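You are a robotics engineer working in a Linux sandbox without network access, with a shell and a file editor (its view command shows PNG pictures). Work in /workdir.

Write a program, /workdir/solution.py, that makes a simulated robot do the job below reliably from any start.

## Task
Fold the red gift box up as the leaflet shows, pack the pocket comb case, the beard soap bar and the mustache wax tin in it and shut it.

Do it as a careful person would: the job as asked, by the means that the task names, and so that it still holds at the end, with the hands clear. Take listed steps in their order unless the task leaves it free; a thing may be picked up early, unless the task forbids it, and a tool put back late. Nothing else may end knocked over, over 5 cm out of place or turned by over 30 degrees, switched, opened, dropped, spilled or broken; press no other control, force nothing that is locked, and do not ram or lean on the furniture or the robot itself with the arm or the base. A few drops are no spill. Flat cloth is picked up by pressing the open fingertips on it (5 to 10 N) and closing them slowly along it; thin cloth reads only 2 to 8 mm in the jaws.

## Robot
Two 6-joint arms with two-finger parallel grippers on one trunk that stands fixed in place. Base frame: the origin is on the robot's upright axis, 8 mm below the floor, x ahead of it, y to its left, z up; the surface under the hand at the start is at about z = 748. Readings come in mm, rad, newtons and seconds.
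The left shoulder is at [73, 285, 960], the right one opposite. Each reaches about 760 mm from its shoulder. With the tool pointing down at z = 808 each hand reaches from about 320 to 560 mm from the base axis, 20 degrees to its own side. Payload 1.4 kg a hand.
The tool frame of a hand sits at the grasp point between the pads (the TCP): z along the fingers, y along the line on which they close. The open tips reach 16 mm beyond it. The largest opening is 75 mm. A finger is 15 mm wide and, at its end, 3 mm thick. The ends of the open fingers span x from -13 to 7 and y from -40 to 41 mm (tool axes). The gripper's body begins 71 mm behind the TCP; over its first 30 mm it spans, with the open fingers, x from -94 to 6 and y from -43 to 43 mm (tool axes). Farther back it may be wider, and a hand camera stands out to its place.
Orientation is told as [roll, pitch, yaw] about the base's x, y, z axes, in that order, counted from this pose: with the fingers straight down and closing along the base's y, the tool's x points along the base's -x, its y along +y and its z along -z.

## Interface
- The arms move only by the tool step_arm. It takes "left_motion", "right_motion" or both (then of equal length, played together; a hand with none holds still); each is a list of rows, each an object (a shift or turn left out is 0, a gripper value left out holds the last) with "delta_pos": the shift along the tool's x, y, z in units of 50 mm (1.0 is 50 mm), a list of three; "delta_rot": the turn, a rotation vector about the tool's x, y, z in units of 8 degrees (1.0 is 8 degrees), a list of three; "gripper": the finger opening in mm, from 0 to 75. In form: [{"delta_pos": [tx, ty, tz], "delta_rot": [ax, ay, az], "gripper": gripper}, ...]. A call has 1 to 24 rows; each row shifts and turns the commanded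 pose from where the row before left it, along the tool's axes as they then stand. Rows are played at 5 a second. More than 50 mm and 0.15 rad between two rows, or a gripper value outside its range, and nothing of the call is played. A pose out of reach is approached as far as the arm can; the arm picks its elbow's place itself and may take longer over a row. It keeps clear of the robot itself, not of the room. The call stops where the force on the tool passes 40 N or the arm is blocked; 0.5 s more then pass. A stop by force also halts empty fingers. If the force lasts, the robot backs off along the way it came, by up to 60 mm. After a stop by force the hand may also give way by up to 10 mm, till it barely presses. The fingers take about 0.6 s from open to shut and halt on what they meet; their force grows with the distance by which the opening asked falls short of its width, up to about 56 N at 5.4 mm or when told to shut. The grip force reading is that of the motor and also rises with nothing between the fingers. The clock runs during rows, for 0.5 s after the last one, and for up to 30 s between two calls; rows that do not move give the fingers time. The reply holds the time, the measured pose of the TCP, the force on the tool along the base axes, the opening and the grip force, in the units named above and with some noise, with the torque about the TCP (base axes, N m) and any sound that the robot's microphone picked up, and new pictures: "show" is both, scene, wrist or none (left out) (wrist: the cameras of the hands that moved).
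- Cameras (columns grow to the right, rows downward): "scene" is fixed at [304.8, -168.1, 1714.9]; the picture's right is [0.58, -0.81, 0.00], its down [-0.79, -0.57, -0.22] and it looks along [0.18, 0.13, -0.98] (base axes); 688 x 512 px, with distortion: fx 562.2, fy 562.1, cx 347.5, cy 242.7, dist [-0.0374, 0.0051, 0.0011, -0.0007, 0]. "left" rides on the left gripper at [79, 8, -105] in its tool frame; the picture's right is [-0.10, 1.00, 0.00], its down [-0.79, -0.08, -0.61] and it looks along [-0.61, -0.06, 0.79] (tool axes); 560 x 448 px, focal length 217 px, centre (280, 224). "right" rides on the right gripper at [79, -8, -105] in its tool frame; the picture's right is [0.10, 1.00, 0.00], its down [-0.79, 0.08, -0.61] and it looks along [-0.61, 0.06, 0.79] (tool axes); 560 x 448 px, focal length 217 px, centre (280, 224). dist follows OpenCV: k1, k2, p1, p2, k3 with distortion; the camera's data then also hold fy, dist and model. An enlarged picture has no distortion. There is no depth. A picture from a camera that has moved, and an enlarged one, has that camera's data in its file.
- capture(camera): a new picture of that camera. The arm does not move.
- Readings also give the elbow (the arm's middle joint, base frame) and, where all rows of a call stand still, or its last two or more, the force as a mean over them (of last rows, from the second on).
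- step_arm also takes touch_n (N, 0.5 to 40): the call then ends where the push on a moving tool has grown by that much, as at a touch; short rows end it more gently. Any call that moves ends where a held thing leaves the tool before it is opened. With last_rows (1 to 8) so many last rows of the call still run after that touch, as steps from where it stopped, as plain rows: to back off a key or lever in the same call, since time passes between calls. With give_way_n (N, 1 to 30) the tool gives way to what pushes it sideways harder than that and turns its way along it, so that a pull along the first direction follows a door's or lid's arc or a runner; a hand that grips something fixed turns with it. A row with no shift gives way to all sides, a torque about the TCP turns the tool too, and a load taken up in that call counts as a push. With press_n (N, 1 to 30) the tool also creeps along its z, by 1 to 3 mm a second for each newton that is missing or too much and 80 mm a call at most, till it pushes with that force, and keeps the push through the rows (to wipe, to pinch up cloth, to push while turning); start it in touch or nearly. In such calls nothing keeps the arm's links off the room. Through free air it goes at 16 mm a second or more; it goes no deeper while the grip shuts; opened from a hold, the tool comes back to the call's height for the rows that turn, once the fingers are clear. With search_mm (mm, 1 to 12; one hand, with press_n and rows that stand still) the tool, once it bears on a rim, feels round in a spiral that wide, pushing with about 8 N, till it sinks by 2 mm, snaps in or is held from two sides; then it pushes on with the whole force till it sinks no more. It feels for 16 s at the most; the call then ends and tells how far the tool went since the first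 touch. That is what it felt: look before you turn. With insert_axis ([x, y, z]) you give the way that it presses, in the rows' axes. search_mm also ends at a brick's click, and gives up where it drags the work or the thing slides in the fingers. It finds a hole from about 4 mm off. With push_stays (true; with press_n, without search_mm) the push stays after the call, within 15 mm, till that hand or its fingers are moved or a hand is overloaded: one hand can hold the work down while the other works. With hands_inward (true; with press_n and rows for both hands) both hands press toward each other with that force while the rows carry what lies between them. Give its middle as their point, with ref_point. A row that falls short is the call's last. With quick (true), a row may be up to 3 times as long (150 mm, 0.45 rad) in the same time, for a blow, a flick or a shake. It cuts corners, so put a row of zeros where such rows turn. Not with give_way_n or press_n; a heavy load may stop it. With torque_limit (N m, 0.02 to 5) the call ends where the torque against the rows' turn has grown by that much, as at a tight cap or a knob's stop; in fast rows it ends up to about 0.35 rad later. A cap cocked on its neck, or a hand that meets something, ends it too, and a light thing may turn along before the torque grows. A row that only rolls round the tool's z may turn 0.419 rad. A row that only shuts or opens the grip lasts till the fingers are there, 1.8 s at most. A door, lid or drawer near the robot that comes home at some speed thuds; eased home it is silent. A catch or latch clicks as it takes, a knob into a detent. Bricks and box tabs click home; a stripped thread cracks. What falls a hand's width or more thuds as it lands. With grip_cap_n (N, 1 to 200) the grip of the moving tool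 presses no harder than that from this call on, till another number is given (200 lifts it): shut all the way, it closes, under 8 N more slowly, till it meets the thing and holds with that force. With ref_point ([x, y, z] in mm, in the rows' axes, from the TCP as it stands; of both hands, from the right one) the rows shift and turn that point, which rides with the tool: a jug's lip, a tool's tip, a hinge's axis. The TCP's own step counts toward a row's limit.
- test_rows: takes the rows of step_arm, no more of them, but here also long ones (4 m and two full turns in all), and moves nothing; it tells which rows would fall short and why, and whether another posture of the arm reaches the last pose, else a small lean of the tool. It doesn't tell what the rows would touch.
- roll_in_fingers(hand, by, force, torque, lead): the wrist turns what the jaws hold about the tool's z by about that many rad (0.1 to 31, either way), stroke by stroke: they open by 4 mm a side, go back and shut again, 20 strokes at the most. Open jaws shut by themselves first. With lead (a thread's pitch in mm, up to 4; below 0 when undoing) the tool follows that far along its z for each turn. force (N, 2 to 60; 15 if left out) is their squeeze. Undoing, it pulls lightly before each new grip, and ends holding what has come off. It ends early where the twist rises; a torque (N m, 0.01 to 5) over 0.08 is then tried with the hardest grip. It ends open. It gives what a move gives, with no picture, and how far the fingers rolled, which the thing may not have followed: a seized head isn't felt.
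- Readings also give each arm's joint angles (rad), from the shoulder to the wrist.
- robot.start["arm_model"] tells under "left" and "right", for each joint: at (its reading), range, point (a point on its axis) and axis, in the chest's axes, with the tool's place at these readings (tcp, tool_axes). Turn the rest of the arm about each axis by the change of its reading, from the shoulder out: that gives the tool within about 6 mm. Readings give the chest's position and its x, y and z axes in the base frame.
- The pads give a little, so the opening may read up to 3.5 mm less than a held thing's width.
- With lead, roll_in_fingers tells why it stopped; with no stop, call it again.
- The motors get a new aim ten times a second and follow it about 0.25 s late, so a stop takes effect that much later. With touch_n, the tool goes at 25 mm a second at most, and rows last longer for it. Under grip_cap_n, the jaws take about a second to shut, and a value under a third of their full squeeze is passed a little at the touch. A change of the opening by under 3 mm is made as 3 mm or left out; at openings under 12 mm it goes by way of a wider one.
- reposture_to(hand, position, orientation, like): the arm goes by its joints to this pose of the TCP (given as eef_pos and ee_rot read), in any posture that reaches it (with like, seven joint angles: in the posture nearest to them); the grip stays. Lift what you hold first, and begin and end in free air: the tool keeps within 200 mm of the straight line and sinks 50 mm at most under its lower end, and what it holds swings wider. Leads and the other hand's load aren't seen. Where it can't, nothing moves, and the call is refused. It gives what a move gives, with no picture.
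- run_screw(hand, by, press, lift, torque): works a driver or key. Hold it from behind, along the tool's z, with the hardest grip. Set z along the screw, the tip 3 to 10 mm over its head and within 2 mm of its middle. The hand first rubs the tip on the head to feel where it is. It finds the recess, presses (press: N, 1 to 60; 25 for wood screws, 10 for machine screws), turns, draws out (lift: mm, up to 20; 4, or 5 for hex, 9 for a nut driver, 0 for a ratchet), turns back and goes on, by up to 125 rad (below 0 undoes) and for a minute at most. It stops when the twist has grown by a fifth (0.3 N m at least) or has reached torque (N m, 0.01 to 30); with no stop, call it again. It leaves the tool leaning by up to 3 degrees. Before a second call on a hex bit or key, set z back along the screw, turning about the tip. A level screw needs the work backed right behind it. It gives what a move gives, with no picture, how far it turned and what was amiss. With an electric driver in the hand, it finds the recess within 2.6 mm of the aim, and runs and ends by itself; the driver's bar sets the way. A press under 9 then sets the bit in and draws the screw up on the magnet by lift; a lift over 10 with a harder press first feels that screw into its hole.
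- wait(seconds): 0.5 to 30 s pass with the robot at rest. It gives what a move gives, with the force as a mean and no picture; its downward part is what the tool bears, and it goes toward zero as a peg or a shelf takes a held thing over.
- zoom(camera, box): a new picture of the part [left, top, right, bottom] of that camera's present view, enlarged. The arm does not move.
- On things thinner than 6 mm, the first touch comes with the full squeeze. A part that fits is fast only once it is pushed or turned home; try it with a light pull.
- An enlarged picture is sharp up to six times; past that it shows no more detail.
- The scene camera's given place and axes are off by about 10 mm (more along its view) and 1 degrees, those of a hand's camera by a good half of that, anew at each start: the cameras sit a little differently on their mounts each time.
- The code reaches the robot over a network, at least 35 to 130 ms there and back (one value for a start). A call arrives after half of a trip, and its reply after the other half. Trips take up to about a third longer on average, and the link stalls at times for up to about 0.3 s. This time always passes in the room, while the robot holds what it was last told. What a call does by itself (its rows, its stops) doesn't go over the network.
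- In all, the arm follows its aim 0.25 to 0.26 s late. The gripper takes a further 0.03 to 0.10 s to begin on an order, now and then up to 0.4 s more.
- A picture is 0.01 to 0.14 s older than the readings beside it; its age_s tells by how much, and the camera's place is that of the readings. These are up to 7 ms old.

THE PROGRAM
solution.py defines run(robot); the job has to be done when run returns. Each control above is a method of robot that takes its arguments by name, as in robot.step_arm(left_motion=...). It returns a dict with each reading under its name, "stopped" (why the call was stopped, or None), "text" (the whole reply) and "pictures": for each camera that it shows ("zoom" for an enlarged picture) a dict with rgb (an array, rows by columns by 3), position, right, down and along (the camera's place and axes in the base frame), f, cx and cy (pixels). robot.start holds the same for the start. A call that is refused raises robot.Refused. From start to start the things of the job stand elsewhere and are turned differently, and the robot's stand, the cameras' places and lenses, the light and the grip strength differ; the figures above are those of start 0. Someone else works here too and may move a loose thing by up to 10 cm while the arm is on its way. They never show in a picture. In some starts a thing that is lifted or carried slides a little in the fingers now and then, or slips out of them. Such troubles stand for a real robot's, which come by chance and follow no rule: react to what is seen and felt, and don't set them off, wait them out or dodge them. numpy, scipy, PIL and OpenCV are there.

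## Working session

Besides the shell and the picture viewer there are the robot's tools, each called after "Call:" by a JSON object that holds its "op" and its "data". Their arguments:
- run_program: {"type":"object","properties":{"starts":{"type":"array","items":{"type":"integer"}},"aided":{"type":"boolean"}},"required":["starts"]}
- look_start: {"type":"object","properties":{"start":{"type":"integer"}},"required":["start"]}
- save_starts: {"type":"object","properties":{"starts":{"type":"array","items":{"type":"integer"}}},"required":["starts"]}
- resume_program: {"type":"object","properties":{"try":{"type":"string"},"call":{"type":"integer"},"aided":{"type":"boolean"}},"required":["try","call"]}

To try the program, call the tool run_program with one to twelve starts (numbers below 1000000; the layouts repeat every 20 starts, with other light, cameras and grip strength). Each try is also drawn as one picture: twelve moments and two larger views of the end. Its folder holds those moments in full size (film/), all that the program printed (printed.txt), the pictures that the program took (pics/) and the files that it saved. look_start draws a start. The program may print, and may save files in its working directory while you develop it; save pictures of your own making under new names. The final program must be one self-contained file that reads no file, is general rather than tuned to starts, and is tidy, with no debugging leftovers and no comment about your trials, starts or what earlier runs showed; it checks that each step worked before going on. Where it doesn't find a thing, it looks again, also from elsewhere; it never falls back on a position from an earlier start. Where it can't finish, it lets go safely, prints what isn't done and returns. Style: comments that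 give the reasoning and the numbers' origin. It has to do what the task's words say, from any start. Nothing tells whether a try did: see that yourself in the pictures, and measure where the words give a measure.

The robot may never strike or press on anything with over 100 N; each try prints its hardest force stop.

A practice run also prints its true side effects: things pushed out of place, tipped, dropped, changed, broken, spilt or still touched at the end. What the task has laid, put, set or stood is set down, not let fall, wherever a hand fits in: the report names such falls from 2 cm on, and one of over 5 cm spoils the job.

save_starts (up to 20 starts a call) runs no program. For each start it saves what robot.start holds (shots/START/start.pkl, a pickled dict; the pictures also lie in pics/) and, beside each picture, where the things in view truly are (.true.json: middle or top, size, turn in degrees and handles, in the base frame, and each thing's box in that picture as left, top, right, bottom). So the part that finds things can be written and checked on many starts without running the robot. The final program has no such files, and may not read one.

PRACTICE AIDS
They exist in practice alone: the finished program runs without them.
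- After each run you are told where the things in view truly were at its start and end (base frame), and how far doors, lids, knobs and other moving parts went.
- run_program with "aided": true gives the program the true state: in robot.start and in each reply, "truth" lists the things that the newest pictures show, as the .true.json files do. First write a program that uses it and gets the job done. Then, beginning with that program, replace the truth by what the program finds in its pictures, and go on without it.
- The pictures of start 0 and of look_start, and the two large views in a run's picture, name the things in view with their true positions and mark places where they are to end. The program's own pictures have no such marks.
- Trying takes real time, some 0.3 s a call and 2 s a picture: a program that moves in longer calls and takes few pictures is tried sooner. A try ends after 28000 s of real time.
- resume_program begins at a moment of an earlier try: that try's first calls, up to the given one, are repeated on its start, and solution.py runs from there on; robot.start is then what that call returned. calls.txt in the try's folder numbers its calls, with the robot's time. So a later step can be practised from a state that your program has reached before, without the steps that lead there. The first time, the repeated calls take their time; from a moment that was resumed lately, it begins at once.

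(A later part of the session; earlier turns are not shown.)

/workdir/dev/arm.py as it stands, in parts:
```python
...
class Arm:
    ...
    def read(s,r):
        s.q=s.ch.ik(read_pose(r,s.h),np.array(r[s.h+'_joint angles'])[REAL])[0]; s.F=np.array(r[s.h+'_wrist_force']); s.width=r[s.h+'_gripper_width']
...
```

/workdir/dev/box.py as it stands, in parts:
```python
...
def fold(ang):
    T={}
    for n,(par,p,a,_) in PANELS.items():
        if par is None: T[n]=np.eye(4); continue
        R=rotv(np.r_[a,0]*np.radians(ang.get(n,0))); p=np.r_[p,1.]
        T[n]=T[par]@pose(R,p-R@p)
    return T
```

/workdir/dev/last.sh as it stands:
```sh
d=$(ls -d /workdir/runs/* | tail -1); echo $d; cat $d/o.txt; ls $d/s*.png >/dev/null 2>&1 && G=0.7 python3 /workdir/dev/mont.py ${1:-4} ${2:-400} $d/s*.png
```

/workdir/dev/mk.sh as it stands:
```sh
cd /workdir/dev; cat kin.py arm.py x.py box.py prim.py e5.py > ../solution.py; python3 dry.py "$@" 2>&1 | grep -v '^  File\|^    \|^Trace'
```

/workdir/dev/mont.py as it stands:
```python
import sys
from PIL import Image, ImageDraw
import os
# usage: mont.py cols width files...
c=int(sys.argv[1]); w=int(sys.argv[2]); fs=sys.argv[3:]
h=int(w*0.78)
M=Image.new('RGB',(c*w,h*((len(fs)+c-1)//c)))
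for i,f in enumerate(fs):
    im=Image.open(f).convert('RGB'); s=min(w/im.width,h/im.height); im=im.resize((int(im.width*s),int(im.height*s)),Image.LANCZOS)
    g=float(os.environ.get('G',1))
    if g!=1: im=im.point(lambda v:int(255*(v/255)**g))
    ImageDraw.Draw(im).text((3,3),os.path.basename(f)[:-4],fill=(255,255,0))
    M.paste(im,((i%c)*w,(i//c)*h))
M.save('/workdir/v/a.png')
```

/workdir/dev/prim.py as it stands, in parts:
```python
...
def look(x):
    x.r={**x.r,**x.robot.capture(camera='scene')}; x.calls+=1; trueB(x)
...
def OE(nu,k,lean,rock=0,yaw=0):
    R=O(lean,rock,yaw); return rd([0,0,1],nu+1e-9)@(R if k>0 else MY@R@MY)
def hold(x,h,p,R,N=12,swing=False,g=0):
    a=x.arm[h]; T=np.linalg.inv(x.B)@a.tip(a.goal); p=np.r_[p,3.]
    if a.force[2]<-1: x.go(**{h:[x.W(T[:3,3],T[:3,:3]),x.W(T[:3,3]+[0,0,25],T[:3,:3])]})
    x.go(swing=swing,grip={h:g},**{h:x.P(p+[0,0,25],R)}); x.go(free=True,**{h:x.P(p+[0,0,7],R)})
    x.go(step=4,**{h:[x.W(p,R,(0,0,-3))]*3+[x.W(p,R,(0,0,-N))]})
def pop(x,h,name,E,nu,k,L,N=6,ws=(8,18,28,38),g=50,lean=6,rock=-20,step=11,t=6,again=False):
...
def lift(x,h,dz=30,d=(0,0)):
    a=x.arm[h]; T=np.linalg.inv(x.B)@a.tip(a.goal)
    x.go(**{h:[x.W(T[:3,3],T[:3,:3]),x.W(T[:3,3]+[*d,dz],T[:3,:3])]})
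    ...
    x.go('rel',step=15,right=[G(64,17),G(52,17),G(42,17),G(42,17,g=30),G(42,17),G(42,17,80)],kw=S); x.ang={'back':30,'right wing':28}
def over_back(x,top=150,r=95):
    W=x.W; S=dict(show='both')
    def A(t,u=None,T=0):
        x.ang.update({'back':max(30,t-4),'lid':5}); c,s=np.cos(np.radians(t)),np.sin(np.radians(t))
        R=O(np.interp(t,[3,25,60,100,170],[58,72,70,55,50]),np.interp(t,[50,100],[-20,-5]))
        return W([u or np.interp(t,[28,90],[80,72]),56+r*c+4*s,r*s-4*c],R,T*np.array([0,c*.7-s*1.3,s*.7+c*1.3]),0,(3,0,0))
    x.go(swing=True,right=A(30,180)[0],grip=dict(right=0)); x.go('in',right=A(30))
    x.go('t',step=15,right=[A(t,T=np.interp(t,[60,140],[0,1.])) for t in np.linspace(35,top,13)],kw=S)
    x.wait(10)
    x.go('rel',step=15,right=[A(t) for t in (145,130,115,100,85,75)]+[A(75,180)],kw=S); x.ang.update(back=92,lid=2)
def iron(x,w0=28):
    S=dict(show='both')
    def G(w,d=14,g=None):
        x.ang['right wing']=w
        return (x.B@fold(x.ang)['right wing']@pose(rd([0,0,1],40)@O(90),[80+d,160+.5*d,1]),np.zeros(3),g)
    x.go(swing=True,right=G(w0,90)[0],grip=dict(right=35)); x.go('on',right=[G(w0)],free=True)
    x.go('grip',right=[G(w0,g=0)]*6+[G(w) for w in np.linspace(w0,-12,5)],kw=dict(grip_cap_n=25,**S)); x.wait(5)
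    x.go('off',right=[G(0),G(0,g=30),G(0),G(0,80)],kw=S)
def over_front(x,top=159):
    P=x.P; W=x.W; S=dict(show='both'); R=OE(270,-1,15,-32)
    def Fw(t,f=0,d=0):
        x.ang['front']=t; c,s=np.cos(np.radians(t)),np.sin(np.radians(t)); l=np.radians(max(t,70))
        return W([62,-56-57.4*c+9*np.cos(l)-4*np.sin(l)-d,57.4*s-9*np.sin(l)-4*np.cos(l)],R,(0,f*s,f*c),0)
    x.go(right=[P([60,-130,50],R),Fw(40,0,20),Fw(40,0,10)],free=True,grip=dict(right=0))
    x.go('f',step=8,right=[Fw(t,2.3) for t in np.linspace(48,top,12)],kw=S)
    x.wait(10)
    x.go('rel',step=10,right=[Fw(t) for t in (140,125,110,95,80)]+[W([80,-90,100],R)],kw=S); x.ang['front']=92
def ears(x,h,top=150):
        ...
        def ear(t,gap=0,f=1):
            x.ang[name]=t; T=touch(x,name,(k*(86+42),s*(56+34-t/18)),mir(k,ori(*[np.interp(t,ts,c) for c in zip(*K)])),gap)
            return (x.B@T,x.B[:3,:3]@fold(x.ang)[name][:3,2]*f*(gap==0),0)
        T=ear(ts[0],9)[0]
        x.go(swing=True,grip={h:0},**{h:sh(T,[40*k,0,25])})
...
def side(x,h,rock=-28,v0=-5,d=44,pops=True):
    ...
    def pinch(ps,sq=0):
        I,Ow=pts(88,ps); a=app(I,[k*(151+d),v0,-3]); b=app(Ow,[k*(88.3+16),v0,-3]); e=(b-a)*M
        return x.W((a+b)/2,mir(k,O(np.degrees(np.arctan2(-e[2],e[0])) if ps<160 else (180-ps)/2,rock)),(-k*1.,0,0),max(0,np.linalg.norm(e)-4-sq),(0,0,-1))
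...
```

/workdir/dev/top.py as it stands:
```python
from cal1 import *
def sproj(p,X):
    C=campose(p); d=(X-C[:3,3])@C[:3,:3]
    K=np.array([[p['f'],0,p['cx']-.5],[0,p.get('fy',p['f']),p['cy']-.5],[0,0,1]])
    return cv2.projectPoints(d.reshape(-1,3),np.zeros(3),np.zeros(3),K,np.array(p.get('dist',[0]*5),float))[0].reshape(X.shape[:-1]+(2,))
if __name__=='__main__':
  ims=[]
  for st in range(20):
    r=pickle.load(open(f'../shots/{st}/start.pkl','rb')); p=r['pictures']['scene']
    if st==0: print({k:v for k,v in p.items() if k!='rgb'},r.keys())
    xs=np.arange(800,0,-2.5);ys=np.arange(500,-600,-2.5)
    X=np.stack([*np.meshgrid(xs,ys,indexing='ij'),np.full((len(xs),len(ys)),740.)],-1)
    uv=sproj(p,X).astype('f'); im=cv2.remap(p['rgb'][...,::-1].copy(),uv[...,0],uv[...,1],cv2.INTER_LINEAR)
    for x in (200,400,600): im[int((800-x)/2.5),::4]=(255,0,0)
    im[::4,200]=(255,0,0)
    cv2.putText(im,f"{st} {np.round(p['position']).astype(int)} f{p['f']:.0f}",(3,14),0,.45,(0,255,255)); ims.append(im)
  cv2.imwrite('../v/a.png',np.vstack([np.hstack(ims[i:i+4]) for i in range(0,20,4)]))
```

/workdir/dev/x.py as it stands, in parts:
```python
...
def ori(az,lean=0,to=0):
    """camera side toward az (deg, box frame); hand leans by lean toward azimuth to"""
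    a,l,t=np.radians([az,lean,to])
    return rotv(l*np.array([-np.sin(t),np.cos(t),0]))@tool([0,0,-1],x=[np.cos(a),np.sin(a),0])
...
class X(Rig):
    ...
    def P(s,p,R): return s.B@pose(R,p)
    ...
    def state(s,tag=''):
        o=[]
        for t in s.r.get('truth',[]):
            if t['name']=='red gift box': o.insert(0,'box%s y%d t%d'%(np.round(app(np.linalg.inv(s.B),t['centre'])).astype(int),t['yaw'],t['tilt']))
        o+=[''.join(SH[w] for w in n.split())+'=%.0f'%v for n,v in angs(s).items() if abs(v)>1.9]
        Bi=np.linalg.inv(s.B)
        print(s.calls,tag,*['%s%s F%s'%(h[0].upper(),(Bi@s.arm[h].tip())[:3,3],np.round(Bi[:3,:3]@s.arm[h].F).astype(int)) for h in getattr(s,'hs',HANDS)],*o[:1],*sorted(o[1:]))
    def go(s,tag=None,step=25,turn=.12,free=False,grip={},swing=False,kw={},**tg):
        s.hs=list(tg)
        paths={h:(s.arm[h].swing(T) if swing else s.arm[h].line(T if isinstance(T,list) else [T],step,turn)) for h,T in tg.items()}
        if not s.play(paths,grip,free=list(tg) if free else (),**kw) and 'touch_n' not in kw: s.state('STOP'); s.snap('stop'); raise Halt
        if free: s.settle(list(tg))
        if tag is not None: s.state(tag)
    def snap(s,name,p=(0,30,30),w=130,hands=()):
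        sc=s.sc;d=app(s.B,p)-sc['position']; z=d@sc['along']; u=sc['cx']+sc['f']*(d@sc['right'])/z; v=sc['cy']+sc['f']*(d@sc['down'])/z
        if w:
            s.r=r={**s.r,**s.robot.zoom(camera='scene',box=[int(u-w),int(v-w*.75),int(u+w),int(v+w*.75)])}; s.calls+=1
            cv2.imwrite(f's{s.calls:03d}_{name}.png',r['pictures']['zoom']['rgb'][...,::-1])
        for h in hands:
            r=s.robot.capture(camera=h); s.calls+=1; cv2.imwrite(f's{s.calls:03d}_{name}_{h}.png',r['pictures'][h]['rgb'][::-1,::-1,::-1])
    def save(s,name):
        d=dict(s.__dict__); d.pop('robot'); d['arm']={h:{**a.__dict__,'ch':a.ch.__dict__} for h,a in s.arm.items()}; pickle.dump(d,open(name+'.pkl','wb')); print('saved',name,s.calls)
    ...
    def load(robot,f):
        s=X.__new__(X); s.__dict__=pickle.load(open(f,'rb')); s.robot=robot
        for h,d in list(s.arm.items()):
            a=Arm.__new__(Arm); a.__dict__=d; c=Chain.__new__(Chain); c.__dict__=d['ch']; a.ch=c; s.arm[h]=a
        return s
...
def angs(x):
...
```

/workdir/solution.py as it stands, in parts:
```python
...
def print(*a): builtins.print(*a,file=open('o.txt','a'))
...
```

Call:
{"op": "resume_program", "data": {"try": "042_start2", "call": 172, "aided": true}}

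```text
start 2: the program ran to its end; ended at 400 s after 31 calls; force stops 0; side effects: gift box left inner is still touched; picture: runs/043_start2/film.png
truly, at the start (base frame, mm): red gift box middle [294.0, -11.0, 740.0], turned -96.0 degrees; pocket comb case middle [451.0, -274.0, 747.0], turned 103.0 degrees; red gift box inside top [298.0, -12.0, 741.0], turned -96.0 degrees; beard soap bar middle [376.0, -442.0, 749.0], turned -41.0 degrees; mustache wax tin middle [416.0, 338.0, 748.0], turned 178.0 degrees; red gift box front wall middle [210.0, -2.0, 740.0], turned to 0.0 degrees (shut 90.0, open 0.0); red gift box left outer wall middle [306.0, 106.0, 740.0], turned to -0.0 degrees (shut 90.0, open 0.0); red gift box left front ear middle [223.0, 107.0, 740.0], turned to -0.0 degrees (shut 90.0, open 0.0); red gift box left wall top middle [310.0, 137.0, 740.0], turned to 0.0 degrees (shut 90.0, open 0.0); red gift box right wall top middle [279.0, -159.0, 740.0], turned to 0.0 degrees (shut 90.0, open 0.0); red gift box right inner wall middle [276.0, -190.0, 740.0], turned to 0.0 degrees (shut 90.0, open 0.0); red gift box back wall middle [379.0, -20.0, 740.0], turned to -0.0 degrees (shut 90.0, open 0.0); red gift box right outer wall middle [282.0, -128.0, 740.0], turned to -0.0 degrees (shut 90.0, open 0.0); red gift box left back ear middle [389.0, 90.0, 740.0], turned to 0.0 degrees (shut 90.0, open 0.0); red gift box left inner wall middle [313.0, 167.0, 740.0], turned to 0.0 degrees (shut 90.0, open 0.0); red gift box right back ear middle [366.0, -130.0, 740.0], turned to 0.0 degrees (shut 90.0, open 0.0)
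truly, at the end (base frame, mm): red gift box middle [388.0, -3.0, 741.0], turned -89.0 degrees; pocket comb case middle [451.0, -274.0, 747.0], turned 103.0 degrees; red gift box inside top [392.0, -3.0, 742.0], turned -89.0 degrees; beard soap bar middle [376.0, -442.0, 749.0], turned -41.0 degrees; mustache wax tin middle [416.0, 338.0, 748.0], turned 178.0 degrees; red gift box left inner wall middle [384.0, 177.0, 740.0], turned to 0.3 degrees (shut 90.0, open 0.0); red gift box left wall top middle [384.0, 146.0, 740.0], turned to -0.1 degrees (shut 90.0, open 0.0); red gift box left outer wall middle [385.0, 115.0, 741.0], turned to -0.3 degrees (shut 90.0, open 0.0); red gift box right back ear middle [452.0, -110.0, 769.0], turned to -20.9 degrees (shut 90.0, open 0.0); red gift box right inner wall middle [392.0, -182.0, 741.0], turned to -0.0 degrees (shut 90.0, open 0.0); red gift box right wall top middle [391.0, -151.0, 741.0], turned to 0.1 degrees (shut 90.0, open 0.0); red gift box right lid wing middle [434.0, -103.0, 854.0], turned to 0.5 degrees (shut 90.0, open 0.0); red gift box left back ear middle [452.0, 106.0, 769.0], turned to -32.1 degrees (shut 90.0, open 0.0); red gift box right outer wall middle [390.0, -120.0, 741.0], turned to 0.7 degrees (shut 90.0, open 0.0); red gift box left front ear middle [304.0, 106.0, 753.0], turned to 1.3 degrees (shut 90.0, open 0.0); red gift box left lid wing middle [429.0, 100.0, 855.0], turned to 0.1 degrees (shut 90.0, open 0.0)
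truly, parts that move: red gift box front wall turns from 90 (shut) to 0 (open) degrees: 0 at the start, 0 to 57.8 on the way, 24.2 at the end; red gift box left outer wall turns from 90 (shut) to 0 (open) degrees: -0 at the start, -0.3 to 0.9 on the way, -0.3 at the end; red gift box left front ear turns from 90 (shut) to 0 (open) degrees: -0 at the start, -0 to 1.3 on the way, 1.3 at the end; red gift box left wall top turns from 90 (shut) to 0 (open) degrees: 0 at the start, -0.3 to 0 on the way, -0.1 at the end; red gift box right wall top turns from 90 (shut) to 0 (open) degrees: 0 at the start, 0 to 0.1 on the way, 0.1 at the end; red gift box right inner wall turns from 90 (shut) to 0 (open) degrees: 0 at the start, -0.3 to 0 on the way, -0 at the end; red gift box back wall turns from 90 (shut) to 0 (open) degrees: -0 at the start, -0 to 158.1 on the way, 95.6 at the end; red gift box right outer wall turns from 90 (shut) to 0 (open) degrees: -0 at the start, -0.1 to 2.8 on the way, 0.7 at the end
```

```bash
cd /workdir && sh dev/last.sh 4 400
```

```text
/workdir/runs/043_start2
178 in R[67.5 74.7 45.9] F[-1 -1  1] box[0 0 1] y-89 t0 bw=86 fw=24
179 t R[68.7 24.6 32.2] F[0 3 3] box[0 0 1] y-89 t0 Lbe=-4 Rbe=-4 bw=142
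181 held R[69.2 24.  31.6] F[0 2 2] box[0 0 1] y-89 t0 Lbe=-6 Rbe=-6 bw=144
182 rel R[64.3 72.6 47.5] F[ 0 -4  2] box[0 0 1] y-89 t0 bw=87 fw=24
184  R[64.3 72.7 47.6] F[ 0 -3  0] box[0 0 1] y-89 t0 bw=87 fw=24
185 t R[70.2 21.1 27.8] F[1 4 9] box[0 0 1] y-89 t0 Lbe=-8 Rbe=-8 bw=146
187 held R[70.6 18.  23.3] F[1 3 5] box[0 0 1] y-89 t0 Lbe=-28 Rbe=-28 bw=153 fw=24
188 rel R[64.6 72.7 46.8] F[ 0 -4  0] box[0 0 1] y-89 t0 Lbe=-12 Rbe=-12 bw=92 fw=24
190  R[64.6 73.1 47.3] F[ 1 -3  0] box[0 0 1] y-89 t0 Lbe=-12 Rbe=-12 bw=92 fw=24
191 t R[71.  15.6 22.4] F[ 3  6 14] box[0 0 1] y-89 t0 Lbe=-23 Rbe=-23 bw=152 fw=24
193 held R[71.2 14.2 19.4] F[ 1  3 14] box[0 0 1] y-89 t0 Lbe=-56 Rbe=-49 Row=3 bw=156 fw=24
194 rel R[65.4 72.1 46.8] F[ 0 -3  1] box[0 0 1] y-89 t0 Lbe=-30 Rbe=-26 bw=95 fw=24
196  R[65.4 72.1 46.9] F[ 0 -3  0] box[0 0 1] y-89 t0 Lbe=-30 Rbe=-26 bw=95 fw=24
197 t R[71.9 10.1 19.7] F[ 4  6 14] box[0 0 1] y-89 t0 Lbe=-40 Rbe=-37 bw=158 fw=24
199 held R[71.8 10.8 20.8] F[ 2  4 13] box[0 0 1] y-89 t0 Lbe=-58 Rbe=-49 bw=156 fw=24
200 rel R[64.  72.1 46.3] F[ 1 -4  1] box[0 0 1] y-89 t0 Lbe=-32 Rbe=-26 bw=96 fw=24
202  R[63.6 72.4 46.5] F[ 0 -2  1] box[0 0 1] y-89 t0 Lbe=-32 Rbe=-26 bw=96 fw=24
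saved a 203
```

```bash
cd /workdir/dev
python3 - <<'EOF'
s=open('prim.py').read()
s=s.replace("def over_front(x,top=159):","def over_front(x,w0,top=151):").replace("+9*np.cos(l)-4*np.sin(l)-d,57.4*s-9*np.sin(l)","+12*np.cos(l)-4*np.sin(l)-d,57.4*s-12*np.sin(l)").replace("Fw(40,0,20),Fw(40,0,10)","Fw(w0,0,22),Fw(w0,0,10)").replace("[Fw(t,2.3) for t in np.linspace(48,top,12)]","[Fw(t,2.5) for t in np.linspace(w0+2,top,13)]")
s=s.replace("def over_back(x,top=150,r=95):","def over_back(x,top=153,r=92):")
s=s.replace("""            return (x.B@T,x.B[:3,:3]@fold(x.ang)[name][:3,2]*f*(gap==0),0)
        T=ear(ts[0],9)[0]""","""            E=fold(x.ang)[name]; w=np.clip((t-ts[0]-10)/50,0,1)*(gap==0)
            return (x.B@T,x.B[:3,:3]@(E[:3,2]*f*(gap==0)+w*(E[:3,0]*k*.8+[0,0,-3.5])),0)
        T=ear(ts[0],9)[0]""").replace("s*(56+34-t/18)","s*(56+32-t/18)").replace("(k*(86+42),","(k*(86+40),")
s=s.replace("x.ang.update(back=92,lid=2)","x.ang.update(back=88,lid=2)").replace("x.ang['front']=92","x.ang['front']=88")
open('prim.py','w').write(s)
EOF
cat > e5.py <<'EOF'
def run(robot):
    x=X.load(robot,'/workdir/runs/041_start2/a.pkl'); P=x.P; W=x.W; S=dict(show='both')
    x.go(right=P([170,-60,70],ori(340,20,350)))
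    hold(x,'left',(-28,22),ori(180,42,180),17,True,44); look(x)
    pop(x,'right','front wall',(50,-113.4),270,-1,57.4,N=10)
    pop(x,'right','front wall',(50,-113.4),270,-1,57.4,N=6,ws=(15,30,45,60,70),again=True); x.ang['front']=30
    x.go(right=P([80,-100,90],OE(270,-1,6,-20)))
    hold(x,'left',(-20,30),ori(180,42,180),14,g=10); look(x); x.state(); x.save('a')
    over_front(x,angs(x).get('front wall',28)); x.go(right=P([150,-40,110],ori(340,30,0)))
    lift(x,'left',25,(-40,-20)); hold(x,'left',(-178,0),ori(180,40,180),16,g=70); look(x); x.state(); x.save('b')
    over_back(x); look(x); iron(x); look(x); x.state(); x.save('c')
    ears(x,'right'); x.snap('e'); x.state(); x.save('d')
EOF
sh mk.sh | grep -i 'warn\|err'
```

```text
   WARN rows 4 joint (44, 'r3') gap (13.8, 7, 6) body 67 low 20
   WARN rows 6 joint (43, 'r3') gap (11.6, 7, 6) body 50 low 20
   WARN rows 9 joint (44, 'r3') gap (13.9, 7, 6) body 63 low 20
```

Call:
{"op": "resume_program", "data": {"try": "041_start2", "call": 102, "aided": true}}

```text
start 2: the program ran to its end; ended at 348 s after 84 calls; force stops 0; side effects: gift box left inner is still touched; picture: runs/044_start2/film.png
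truly, at the start (base frame, mm): red gift box middle [294.0, -11.0, 740.0], turned -96.0 degrees; pocket comb case middle [451.0, -274.0, 747.0], turned 103.0 degrees; red gift box inside top [298.0, -12.0, 741.0], turned -96.0 degrees; beard soap bar middle [376.0, -442.0, 749.0], turned -41.0 degrees; mustache wax tin middle [416.0, 338.0, 748.0], turned 178.0 degrees; red gift box front wall middle [210.0, -2.0, 740.0], turned to 0.0 degrees (shut 90.0, open 0.0); red gift box left outer wall middle [306.0, 106.0, 740.0], turned to -0.0 degrees (shut 90.0, open 0.0); red gift box left front ear middle [223.0, 107.0, 740.0], turned to -0.0 degrees (shut 90.0, open 0.0); red gift box left wall top middle [310.0, 137.0, 740.0], turned to 0.0 degrees (shut 90.0, open 0.0); red gift box right wall top middle [279.0, -159.0, 740.0], turned to 0.0 degrees (shut 90.0, open 0.0); red gift box right inner wall middle [276.0, -190.0, 740.0], turned to 0.0 degrees (shut 90.0, open 0.0); red gift box back wall middle [379.0, -20.0, 740.0], turned to -0.0 degrees (shut 90.0, open 0.0); red gift box right outer wall middle [282.0, -128.0, 740.0], turned to -0.0 degrees (shut 90.0, open 0.0); red gift box left back ear middle [389.0, 90.0, 740.0], turned to 0.0 degrees (shut 90.0, open 0.0); red gift box left inner wall middle [313.0, 167.0, 740.0], turned to 0.0 degrees (shut 90.0, open 0.0); red gift box right back ear middle [366.0, -130.0, 740.0], turned to 0.0 degrees (shut 90.0, open 0.0)
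truly, at the end (base frame, mm): red gift box middle [390.0, 8.0, 740.0], turned -89.0 degrees; pocket comb case middle [451.0, -274.0, 747.0], turned 103.0 degrees; red gift box inside top [394.0, 8.0, 741.0], turned -89.0 degrees; beard soap bar middle [376.0, -442.0, 749.0], turned -41.0 degrees; mustache wax tin middle [416.0, 338.0, 748.0], turned 178.0 degrees; red gift box left inner wall middle [386.0, 188.0, 740.0], turned to 0.3 degrees (shut 90.0, open 0.0); red gift box left wall top middle [386.0, 157.0, 740.0], turned to -0.3 degrees (shut 90.0, open 0.0); red gift box left outer wall middle [387.0, 125.0, 740.0], turned to 0.0 degrees (shut 90.0, open 0.0); red gift box right front ear middle [336.0, -104.0, 768.0], turned to 2.2 degrees (shut 90.0, open 0.0); red gift box right inner wall middle [394.0, -172.0, 742.0], turned to 1.0 degrees (shut 90.0, open 0.0); red gift box right wall top middle [393.0, -141.0, 740.0], turned to 1.2 degrees (shut 90.0, open 0.0); red gift box right outer wall middle [392.0, -109.0, 740.0], turned to -0.0 degrees (shut 90.0, open 0.0); red gift box left front ear middle [327.0, 117.0, 768.0], turned to -6.2 degrees (shut 90.0, open 0.0); red gift box left back ear middle [451.0, 120.0, 767.0], turned to -1.1 degrees (shut 90.0, open 0.0); red gift box right back ear middle [448.0, -100.0, 769.0], turned to 17.9 degrees (shut 90.0, open 0.0); red gift box right lid wing middle [478.0, -92.0, 851.0], turned to -2.4 degrees (shut 90.0, open 0.0)
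truly, parts that move: red gift box front wall turns from 90 (shut) to 0 (open) degrees: 0 at the start, 0 to 145.4 on the way, 117.5 at the end; red gift box left outer wall turns from 90 (shut) to 0 (open) degrees: -0 at the start, -0.7 to 1.3 on the way, 0 at the end; red gift box left front ear turns from 90 (shut) to 0 (open) degrees: -0 at the start, -17.4 to 0.6 on the way, -6.2 at the end; red gift box left wall top turns from 90 (shut) to 0 (open) degrees: 0 at the start, -0.4 to 0.1 on the way, -0.3 at the end; red gift box right wall top turns from 90 (shut) to 0 (open) degrees: 0 at the start, 0 to 1.4 on the way, 1.2 at the end; red gift box right inner wall turns from 90 (shut) to 0 (open) degrees: 0 at the start, 0 to 1 on the way, 1 at the end; red gift box back wall turns from 90 (shut) to 0 (open) degrees: -0 at the start, -0 to 87.8 on the way, 74.8 at the end; red gift box right outer wall turns from 90 (shut) to 0 (open) degrees: -0 at the start, -2.4 to 0.4 on the way, -0 at the end
```

```bash
cd /workdir && sh dev/last.sh 4 400
```

```text
/workdir/runs/044_start2
front wall 10 | [-5.4  1.1] 1 [-12.1  27.3] 27 [ 9.1 24.7] 11
front wall 6 | [-6.6  0.8] 9 [-30.3  44.8] 59 [ 9.2 24.4] 32
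131  L[-22.5  24.9   3.3] F[-2 -1 16] box[0 0 1] y-89 t0 bw=29 fw=32
saved a 131
137 f R[ 58.9 -21.3  30. ] F[ 2 -6  6] box[-1  2  1] y-89 t0 Lfe=-9 Rfe=-9 bw=29 fw=144
139 rel R[ 79.  -83.9 102.5] F[ 0  0 -1] box[-1  2  1] y-89 t0 Lfe=-6 Rfe=-6 bw=29 fw=86
147  L[-173.3   -1.7    4. ] F[-3  0 20] box[0 0 1] y-91 t0 Lfe=-6 Rfe=-6 bw=28 fw=84
saved b 147
149 in R[ 85.1 142.8  44.1] F[ 1 -1  1] box[0 0 3] y-91 t1 Lfe=-6 Rlg=31 bw=28 fw=84
151 t R[ 71.2 -17.2  50.1] F[3 1 3] box[0 0 1] y-91 t0 Lbe=-7 Lfe=-6 Rbe=-7 Rfe=-6 Rlg=15 bw=145 fw=79 l=14
153 rel R[179.9  88.3  86.7] F[ 0 -2  0] box[0 0 1] y-91 t0 Lfe=-6 Rlg=23 bw=87 fw=78
160 on R[ 91.9  51.  111.7] F[ 0  0 -1] box[0 0 1] y-91 t0 Lfe=-6 Rlg=23 bw=87 fw=78
161 grip R[ 91.5  60.9 113.4] F[-1  0  0] box[0 0 2] y-91 t0 Lfe=-6 Rlg=-12 bw=88 fw=78 l=2
163 off R[160.3  59.6 142.7] F[ 0  1 -1] box[0 1 2] y-91 t0 Lfe=-6 Rlg=-2 bw=86 fw=78
164  R[160.3  59.3 142.7] F[ 0  1 -1] box[0 0 2] y-91 t0 Lfe=-6 Rlg=-2 bw=86 fw=78
saved c 164
166 at R[128.   79.3  32.1] F[1 1 0] box[0 0 2] y-91 t0 Lfe=-6 Rfe=-6 Rlg=-2 bw=86 fw=78
167 backtop R[87.4  3.6 13.1] F[1 1 0] box[0 0 1] y-91 t0 Lfe=-6 Rbe=24 Rfe=-6 bw=84 fw=78
169 rel R[178.6  38.7  55. ] F[-1  0  0] box[0 0 1] y-91 t0 Lfe=-6 Rbe=20 Rfe=-6 Rlg=-2 bw=81 fw=78
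173 at R[128.1  42.3  30.5] F[-1  1 -1] box[0 0 1] y-91 t0 Lfe=-6 Rbe=18 Rfe=-6 Rlg=-2 bw=75 fw=78
174 backtop R[49.8 25.5 17.6] F[ 1 -1  0] box[0 0 1] y-91 t0 Lfe=-6 Rbe=18 Rfe=-6 Rlg=-2 bw=75 fw=78
176 rel R[162.8  21.9  56.4] F[-1  0 -2] box[0 0 1] y-91 t0 Lfe=-6 Rbe=18 Rfe=-6 Rlg=-2 bw=75 fw=78
182 at R[124.  -71.6  35.7] F[ 0 -1  0] box[0 0 1] y-91 t0 Lfe=-6 Rbe=18 Rfe=-4 bw=75 fw=80
183 fronttop R[ 68.8 -49.1  11.7] F[ 1 -2  0] box[0 5 2] y-90 t1 Lfe=-6 Rbe=18 Rfe=7 Row=-2 bw=75 fw=117
185 rel R[160.7 -16.7  57.4] F[-1  1 -1] box[0 8 1] y-89 t0 Lfe=-6 Rbe=18 Rfe=2 Rlg=-2 bw=75 fw=87
186  R[160.7 -16.7  57.4] F[-1  1 -1] box[0 8 1] y-89 t0 Lfe=-6 Rbe=18 Rfe=2 Rlg=-2 bw=75 fw=87
saved d 186
```

```bash
cd /workdir/dev
cat > e5.py <<'EOF'
def run(robot):
    x=X.load(robot,'/workdir/runs/040_start2/a.pkl'); P=x.P; W=x.W; S=dict(show='both')
    side(x,'right',rock=-35,pops=False); x.save('b')
EOF
sh mk.sh | grep -i 'warn\|err'
```

```text
(no output)
```

Call:
{"op": "resume_program", "data": {"try": "040_start2", "call": 220, "aided": true}}

```text
start 2: the program ran to its end; ended at 401 s after 20 calls; force stops 0; side effects: gift box is still touched; picture: runs/045_start2/film.png
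truly, at the start (base frame, mm): red gift box middle [294.0, -11.0, 740.0], turned -96.0 degrees; pocket comb case middle [451.0, -274.0, 747.0], turned 103.0 degrees; red gift box inside top [298.0, -12.0, 741.0], turned -96.0 degrees; beard soap bar middle [376.0, -442.0, 749.0], turned -41.0 degrees; mustache wax tin middle [416.0, 338.0, 748.0], turned 178.0 degrees; red gift box front wall middle [210.0, -2.0, 740.0], turned to 0.0 degrees (shut 90.0, open 0.0); red gift box left outer wall middle [306.0, 106.0, 740.0], turned to -0.0 degrees (shut 90.0, open 0.0); red gift box left front ear middle [223.0, 107.0, 740.0], turned to -0.0 degrees (shut 90.0, open 0.0); red gift box left wall top middle [310.0, 137.0, 740.0], turned to 0.0 degrees (shut 90.0, open 0.0); red gift box right wall top middle [279.0, -159.0, 740.0], turned to 0.0 degrees (shut 90.0, open 0.0); red gift box right inner wall middle [276.0, -190.0, 740.0], turned to 0.0 degrees (shut 90.0, open 0.0); red gift box back wall middle [379.0, -20.0, 740.0], turned to -0.0 degrees (shut 90.0, open 0.0); red gift box right outer wall middle [282.0, -128.0, 740.0], turned to -0.0 degrees (shut 90.0, open 0.0); red gift box left back ear middle [389.0, 90.0, 740.0], turned to 0.0 degrees (shut 90.0, open 0.0); red gift box left inner wall middle [313.0, 167.0, 740.0], turned to 0.0 degrees (shut 90.0, open 0.0); red gift box right back ear middle [366.0, -130.0, 740.0], turned to 0.0 degrees (shut 90.0, open 0.0)
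truly, at the end (base frame, mm): red gift box middle [394.0, -4.0, 740.0], turned -88.0 degrees; pocket comb case middle [451.0, -274.0, 747.0], turned 103.0 degrees; red gift box inside top [398.0, -3.0, 741.0], turned -88.0 degrees; beard soap bar middle [376.0, -442.0, 749.0], turned -41.0 degrees; red gift box right inner wall middle [398.0, -106.0, 806.0], turned to 71.9 degrees (shut 90.0, open 0.0); red gift box right wall top middle [399.0, -129.0, 788.0], turned to 24.2 degrees (shut 90.0, open 0.0); red gift box right front ear middle [362.0, -91.0, 771.0], turned to 90.4 degrees (shut 90.0, open 0.0); red gift box back wall middle [458.0, -1.0, 768.0], turned to 73.4 degrees (shut 90.0, open 0.0); red gift box front wall middle [334.0, -6.0, 769.0], turned to 80.8 degrees (shut 90.0, open 0.0); red gift box left outer wall middle [389.0, 114.0, 740.0], turned to 0.1 degrees (shut 90.0, open 0.0); red gift box right outer wall middle [399.0, -110.0, 763.0], turned to 50.7 degrees (shut 90.0, open 0.0); red gift box right lid wing middle [463.0, -91.0, 855.0], turned to 62.3 degrees (shut 90.0, open 0.0); red gift box right back ear middle [438.0, -89.0, 774.0], turned to 87.2 degrees (shut 90.0, open 0.0); red gift box left back ear middle [453.0, 110.0, 767.0], turned to -0.5 degrees (shut 90.0, open 0.0); red gift box left front ear middle [329.0, 104.0, 767.0], turned to -1.0 degrees (shut 90.0, open 0.0); red gift box left wall top middle [388.0, 145.0, 740.0], turned to -0.2 degrees (shut 90.0, open 0.0)
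truly, parts that move: red gift box front wall turns from 90 (shut) to 0 (open) degrees: 0 at the start, 0 to 80.8 on the way, 80.8 at the end; red gift box left outer wall turns from 90 (shut) to 0 (open) degrees: -0 at the start, -0 to 0.1 on the way, 0.1 at the end; red gift box left front ear turns from 90 (shut) to 0 (open) degrees: -0 at the start, -1 to -0 on the way, -1 at the end; red gift box left wall top turns from 90 (shut) to 0 (open) degrees: 0 at the start, -0.3 to 0 on the way, -0.2 at the end; red gift box right wall top turns from 90 (shut) to 0 (open) degrees: 0 at the start, 0 to 49.2 on the way, 24.2 at the end; red gift box right inner wall turns from 90 (shut) to 0 (open) degrees: 0 at the start, 0 to 128.8 on the way, 71.9 at the end; red gift box back wall turns from 90 (shut) to 0 (open) degrees: -0 at the start, -0 to 75.1 on the way, 73.4 at the end; red gift box right outer wall turns from 90 (shut) to 0 (open) degrees: -0 at the start, -0 to 92 on the way, 50.7 at the end
```

```bash
cd /workdir && sh dev/last.sh 4 400
```

```text
/workdir/runs/045_start2
225 near R[248.2   3.7  16.7] F[-1  2  0] box[0 0 1] y-87 t0 Rbe=87 Rfe=94 Riw=18 Rwt=15 bw=74 fw=79 l=4
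226 p50 R[138.7  -2.2  74.3] F[ 1 -1  0] box[0 0 1] y-87 t0 Rbe=87 Rfe=94 Riw=38 Rlg=66 Row=47 Rwt=38 bw=74 fw=79 l=4
227 p87 R[81.7 -2.5 64.2] F[1 0 1] box[0 0 1] y-87 t0 Rbe=88 Rfe=94 Riw=37 Rlg=63 Row=85 Rwt=38 bw=71 fw=79 l=5
228 p88 R[72.8 -4.5 37.7] F[-1  0  2] box[0 0 1] y-87 t0 Rbe=93 Rfe=94 Riw=64 Rlg=63 Row=90 Rwt=38 bw=71 fw=79 l=4
230 q130 R[69.7 -1.9 34.4] F[ 6 -4  8] box[0 0 1] y-87 t0 Rbe=95 Rfe=99 Riw=99 Rlg=63 Row=92 Rwt=22 bw=71 fw=79 l=5
231 q160 R[75.2 -2.1 30. ] F[ 3 -6 10] box[0 0 1] y-87 t0 Rbe=90 Rfe=91 Riw=117 Rlg=63 Row=91 Rwt=28 bw=72 fw=79 l=4
232 q180 R[81.7 -2.2 27.8] F[ 2 -5  8] box[0 0 1] y-87 t0 Rbe=90 Rfe=90 Riw=124 Rlg=63 Row=90 Rwt=44 bw=72 fw=80 l=5
233 sq R[84.9 -1.9 27.2] F[ 5 -6 10] box[0 1 1] y-87 t0 Rbe=90 Rfe=90 Riw=129 Rlg=63 Row=90 Rwt=49 bw=73 fw=80 l=5
237 open R[84.7 -4.1 85.2] F[ 0 -1 -2] box[2 0 1] y-88 t0 Rbe=87 Rfe=90 Riw=72 Rlg=62 Row=51 Rwt=24 bw=73 fw=81 l=4
saved b 240
```

View /workdir/v/a.png

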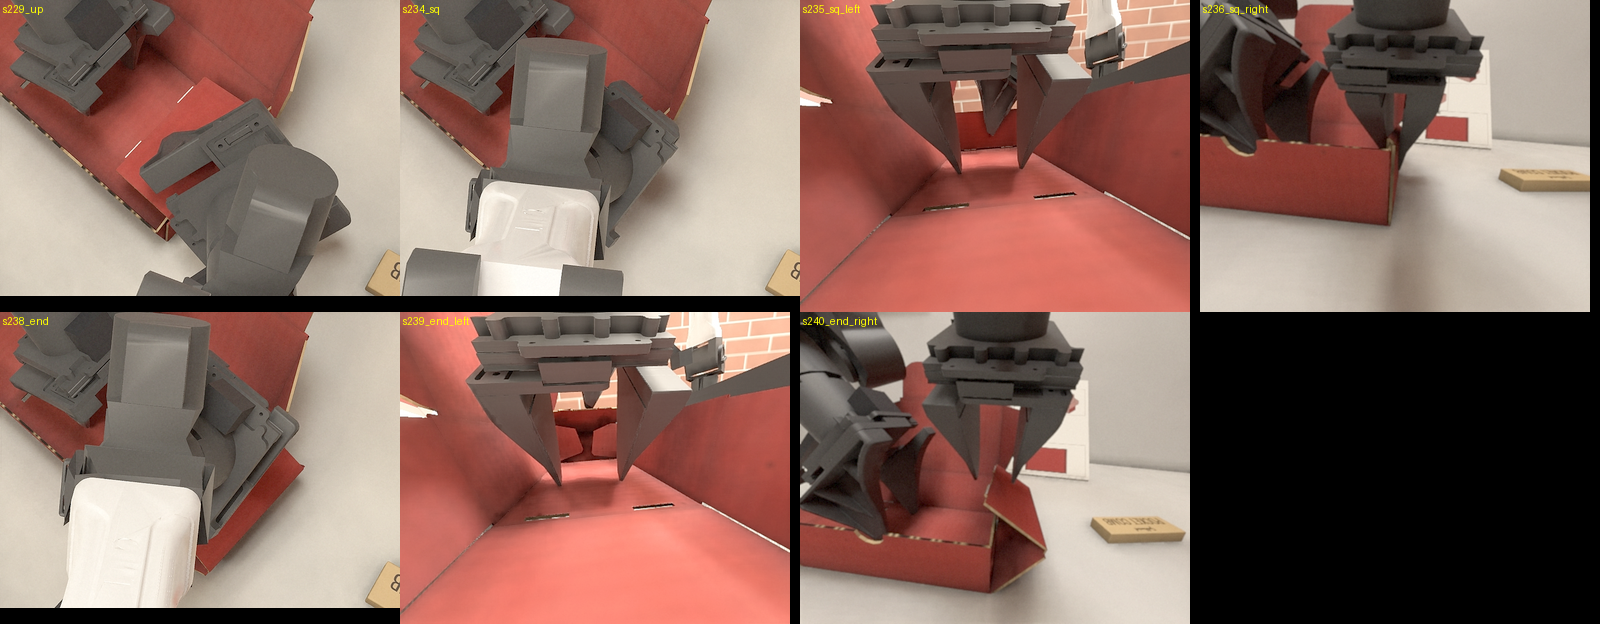

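```bash
cd /workdir/dev
python3 top.py | head -2
```

```text
{'position': array([ 304.8, -168.1, 1714.9]), 'right': array([ 0.58, -0.81,  0.  ]), 'down': array([-0.79, -0.57, -0.22]), 'along': array([ 0.18,  0.13, -0.98]), 'f': 562.2, 'cx': 347.5, 'cy': 242.7, 'fy': 562.1, 'dist': array([-0.04,  0.01,  0.  , -0.  ,  0.  ]), 'model': 'radial', 'age_s': 0.105} dict_keys(['stopped', 'text', 'time_s', 'left_eef_pos', 'left_ee_rot', 'left_wrist_force', 'left_wrist_torque', 'left_gripper_width', 'left_gripper_force', 'left_joint angles', 'left_elbow', 'right_eef_pos', 'right_ee_rot', 'right_wrist_force', 'right_wrist_torque', 'right_gripper_width', 'right_gripper_force', 'right_joint angles', 'right_elbow', 'chest position', 'chest axes', 'pictures', 'arm_model'])
```

View /workdir/v/a.png

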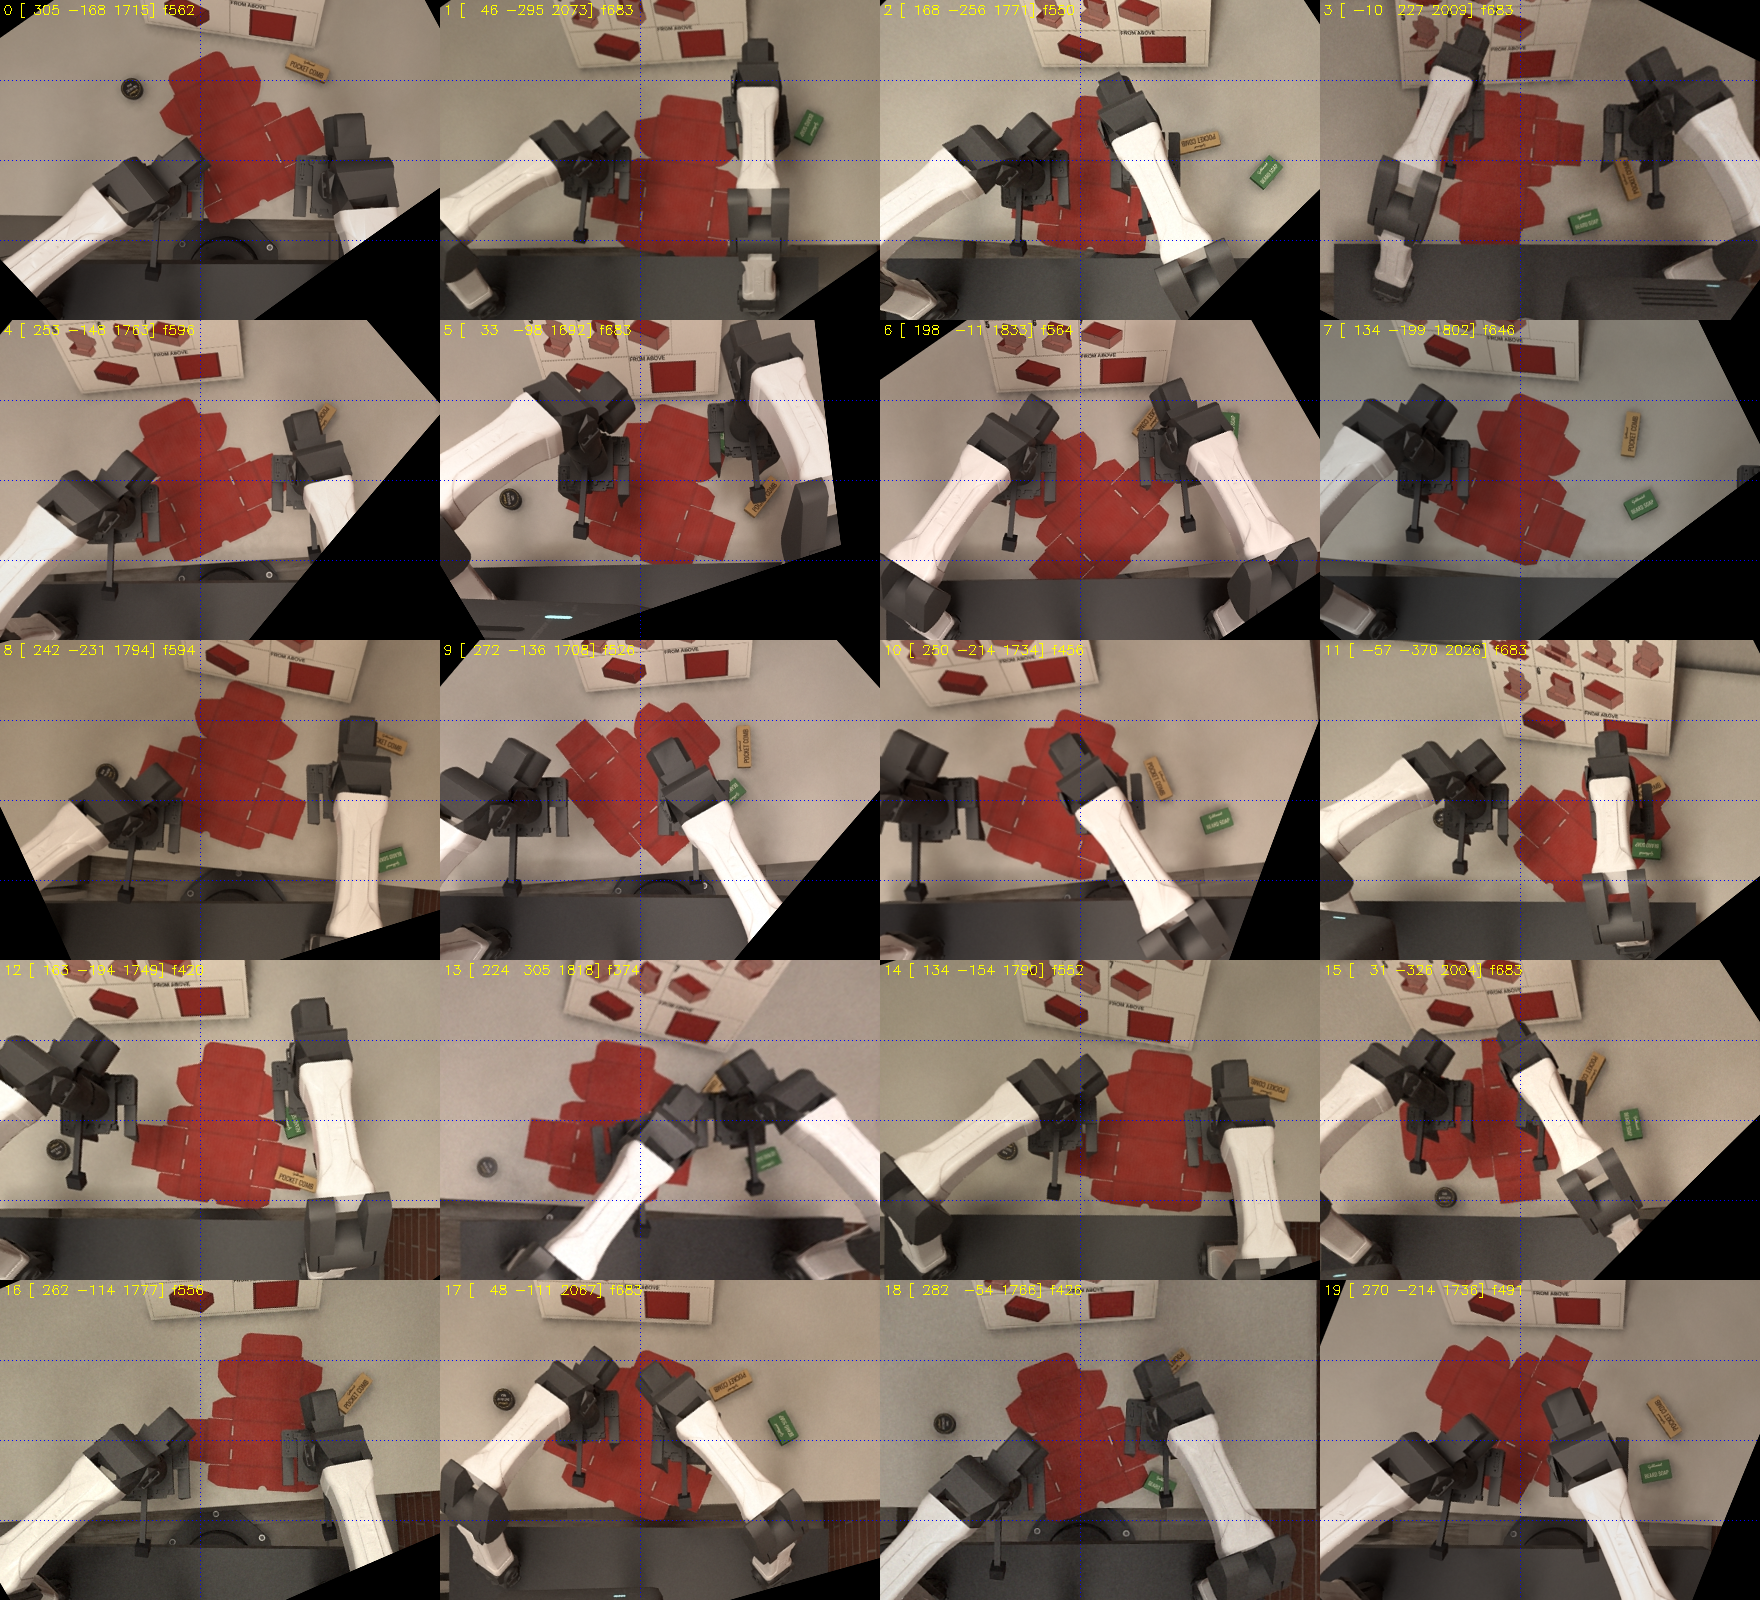

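```bash
cd /workdir/dev && sed -n '/^def run/,$p' ../runs/005_start2/solution.py | head -40; python3 cal7.py; python3 - <<'EOF'
import pickle,numpy as np
np.set_printoptions(suppress=True,precision=3,linewidth=200)
for st in (0,2,11):
    r=pickle.load(open(f'../shots/{st}/start.pkl','rb')); print(r['chest position'],np.ravel(r['chest axes']))
print(r['arm_model']['right'])
EOF
```

```text
def run(robot):
    r=robot.start
    LOG.append((None,r))
    ch={h:Chain(r['arm_model'][h],r['chest position']) for h in ('left','right')}
    cmd={h:read_pose(r,h) for h in ch}
    def go(show='none',g=None,**tg):
        n=1
        for h,T in tg.items():
            n=max(n,int(np.ceil(np.linalg.norm(T[:3,3]-cmd[h][:3,3])/35)),int(np.ceil(np.linalg.norm(logr(T[:3,:3].T@cmd[h][:3,:3]))/0.14)))
        kw={h+'_motion':[row(between(cmd[h],T,i/n),between(cmd[h],T,(i+1)/n),g) for i in range(n)]+[{}]*2 for h,T in tg.items()}
        r=robot.step_arm(show=show,**kw)
        for h,T in tg.items(): cmd[h]=T
        if r['stopped']: print(r['stopped'])
        LOG.append((dict(cmd),r))
        return r
    home=dict(left=pose(DOWN,[250,450,980]),right=pose(DOWN,[250,-450,980]))
    go(show='scene',**home)
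    c=np.array([t for t in r['truth'] if t['name']=='red gift box'][0]['centre'])
    rng=np.random.default_rng(0)
    for h,s in (('left',1),('right',-1)):
        k=0
        while k<26:
            R=rotv(np.r_[rng.uniform(-.7,.7,2),0])@rotv([0,0,-s*0.8+rng.uniform(-1.3,1.3)])@DOWN
            T=pose(R,c+[rng.uniform(-40,140),rng.uniform(-80,80)+s*30,rng.uniform(70,150)])
            q,e=ch[h].ik(T,ch[h].q0)
            if e>.1 or (np.abs(q-ch[h].lim.T)<.1).any(): continue
            go(show='wrist',g=[75,0][k%2],**{h:T}); k+=1
        go(**{h:home[h]})
    pickle.dump(LOG,open('log.pkl','wb'))
[-0.66  0.32 -0.31 -1.46 -2.75  2.67 -1.66 -0.53  9.09  0.18 -1.11  1.01 -4.05  4.09 -1.81  0.06 -1.05] [0.47 0.36 0.28 0.32 0.25 0.2 ]
[ 0.04 -0.03 -0.54  4.61 -0.42 -0.67 -0.39 -1.62 -4.36 -0.11  0.57 -0.13 19.69 -1.52 -5.83  0.36 -0.81] [0.43 0.59 0.34 0.23 0.19 0.23]
[0.2, -0.0, 959.9] [1. 0. 0. 0. 1. 0. 0. 0. 1.]
[0.0, -0.0, 960.0] [1. 0. 0. 0. 1. 0. 0. 0. 1.]
[-0.0, 0.1, 960.2] [ 1. -0.  0.  0.  1.  0.  0.  0.  1.]
{'at': [0.07173, -0.03246, 0.0, 1.99927, 1.17443, 1.56416, 0.07086], 'range': [[-2.58309, 3.01942], [-1.53589, 2.05949], [0.0, 0.0], [0.03491, 3.05433], [-1.53589, 1.53589], [0.03491, 3.10669], [-2.05949, 2.05949]], 'point': [[60.0, -300.0, -40.9], [79.9, -298.5, 0.0], [79.9, -298.5, 0.0], [71.4, -299.2, 263.9], [320.0, -281.3, 224.7], [359.4, -278.5, 150.7], [320.0, -281.1, 115.4]], 'axis': [[0.0, 0.0, 1.0], [-0.0717, 0.9974, 0.0], [0.0, 0.0, 0.0], [-0.0717, 0.9974, 0.0], [-0.0717, 0.9974, 0.0], [-0.9974, -0.0717, -0.0002], [-0.0002, 0.0067, -1.0]], 'slides': [False, False, False, False, False, False, False], 'tcp': [275.9, -280.2, -15.6], 'tool_axes': [[-1.0, -0.0008, 0.0002], [-0.0008, 1.0, 0.0067], [-0.0002, 0.0067, -1.0]]}
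```

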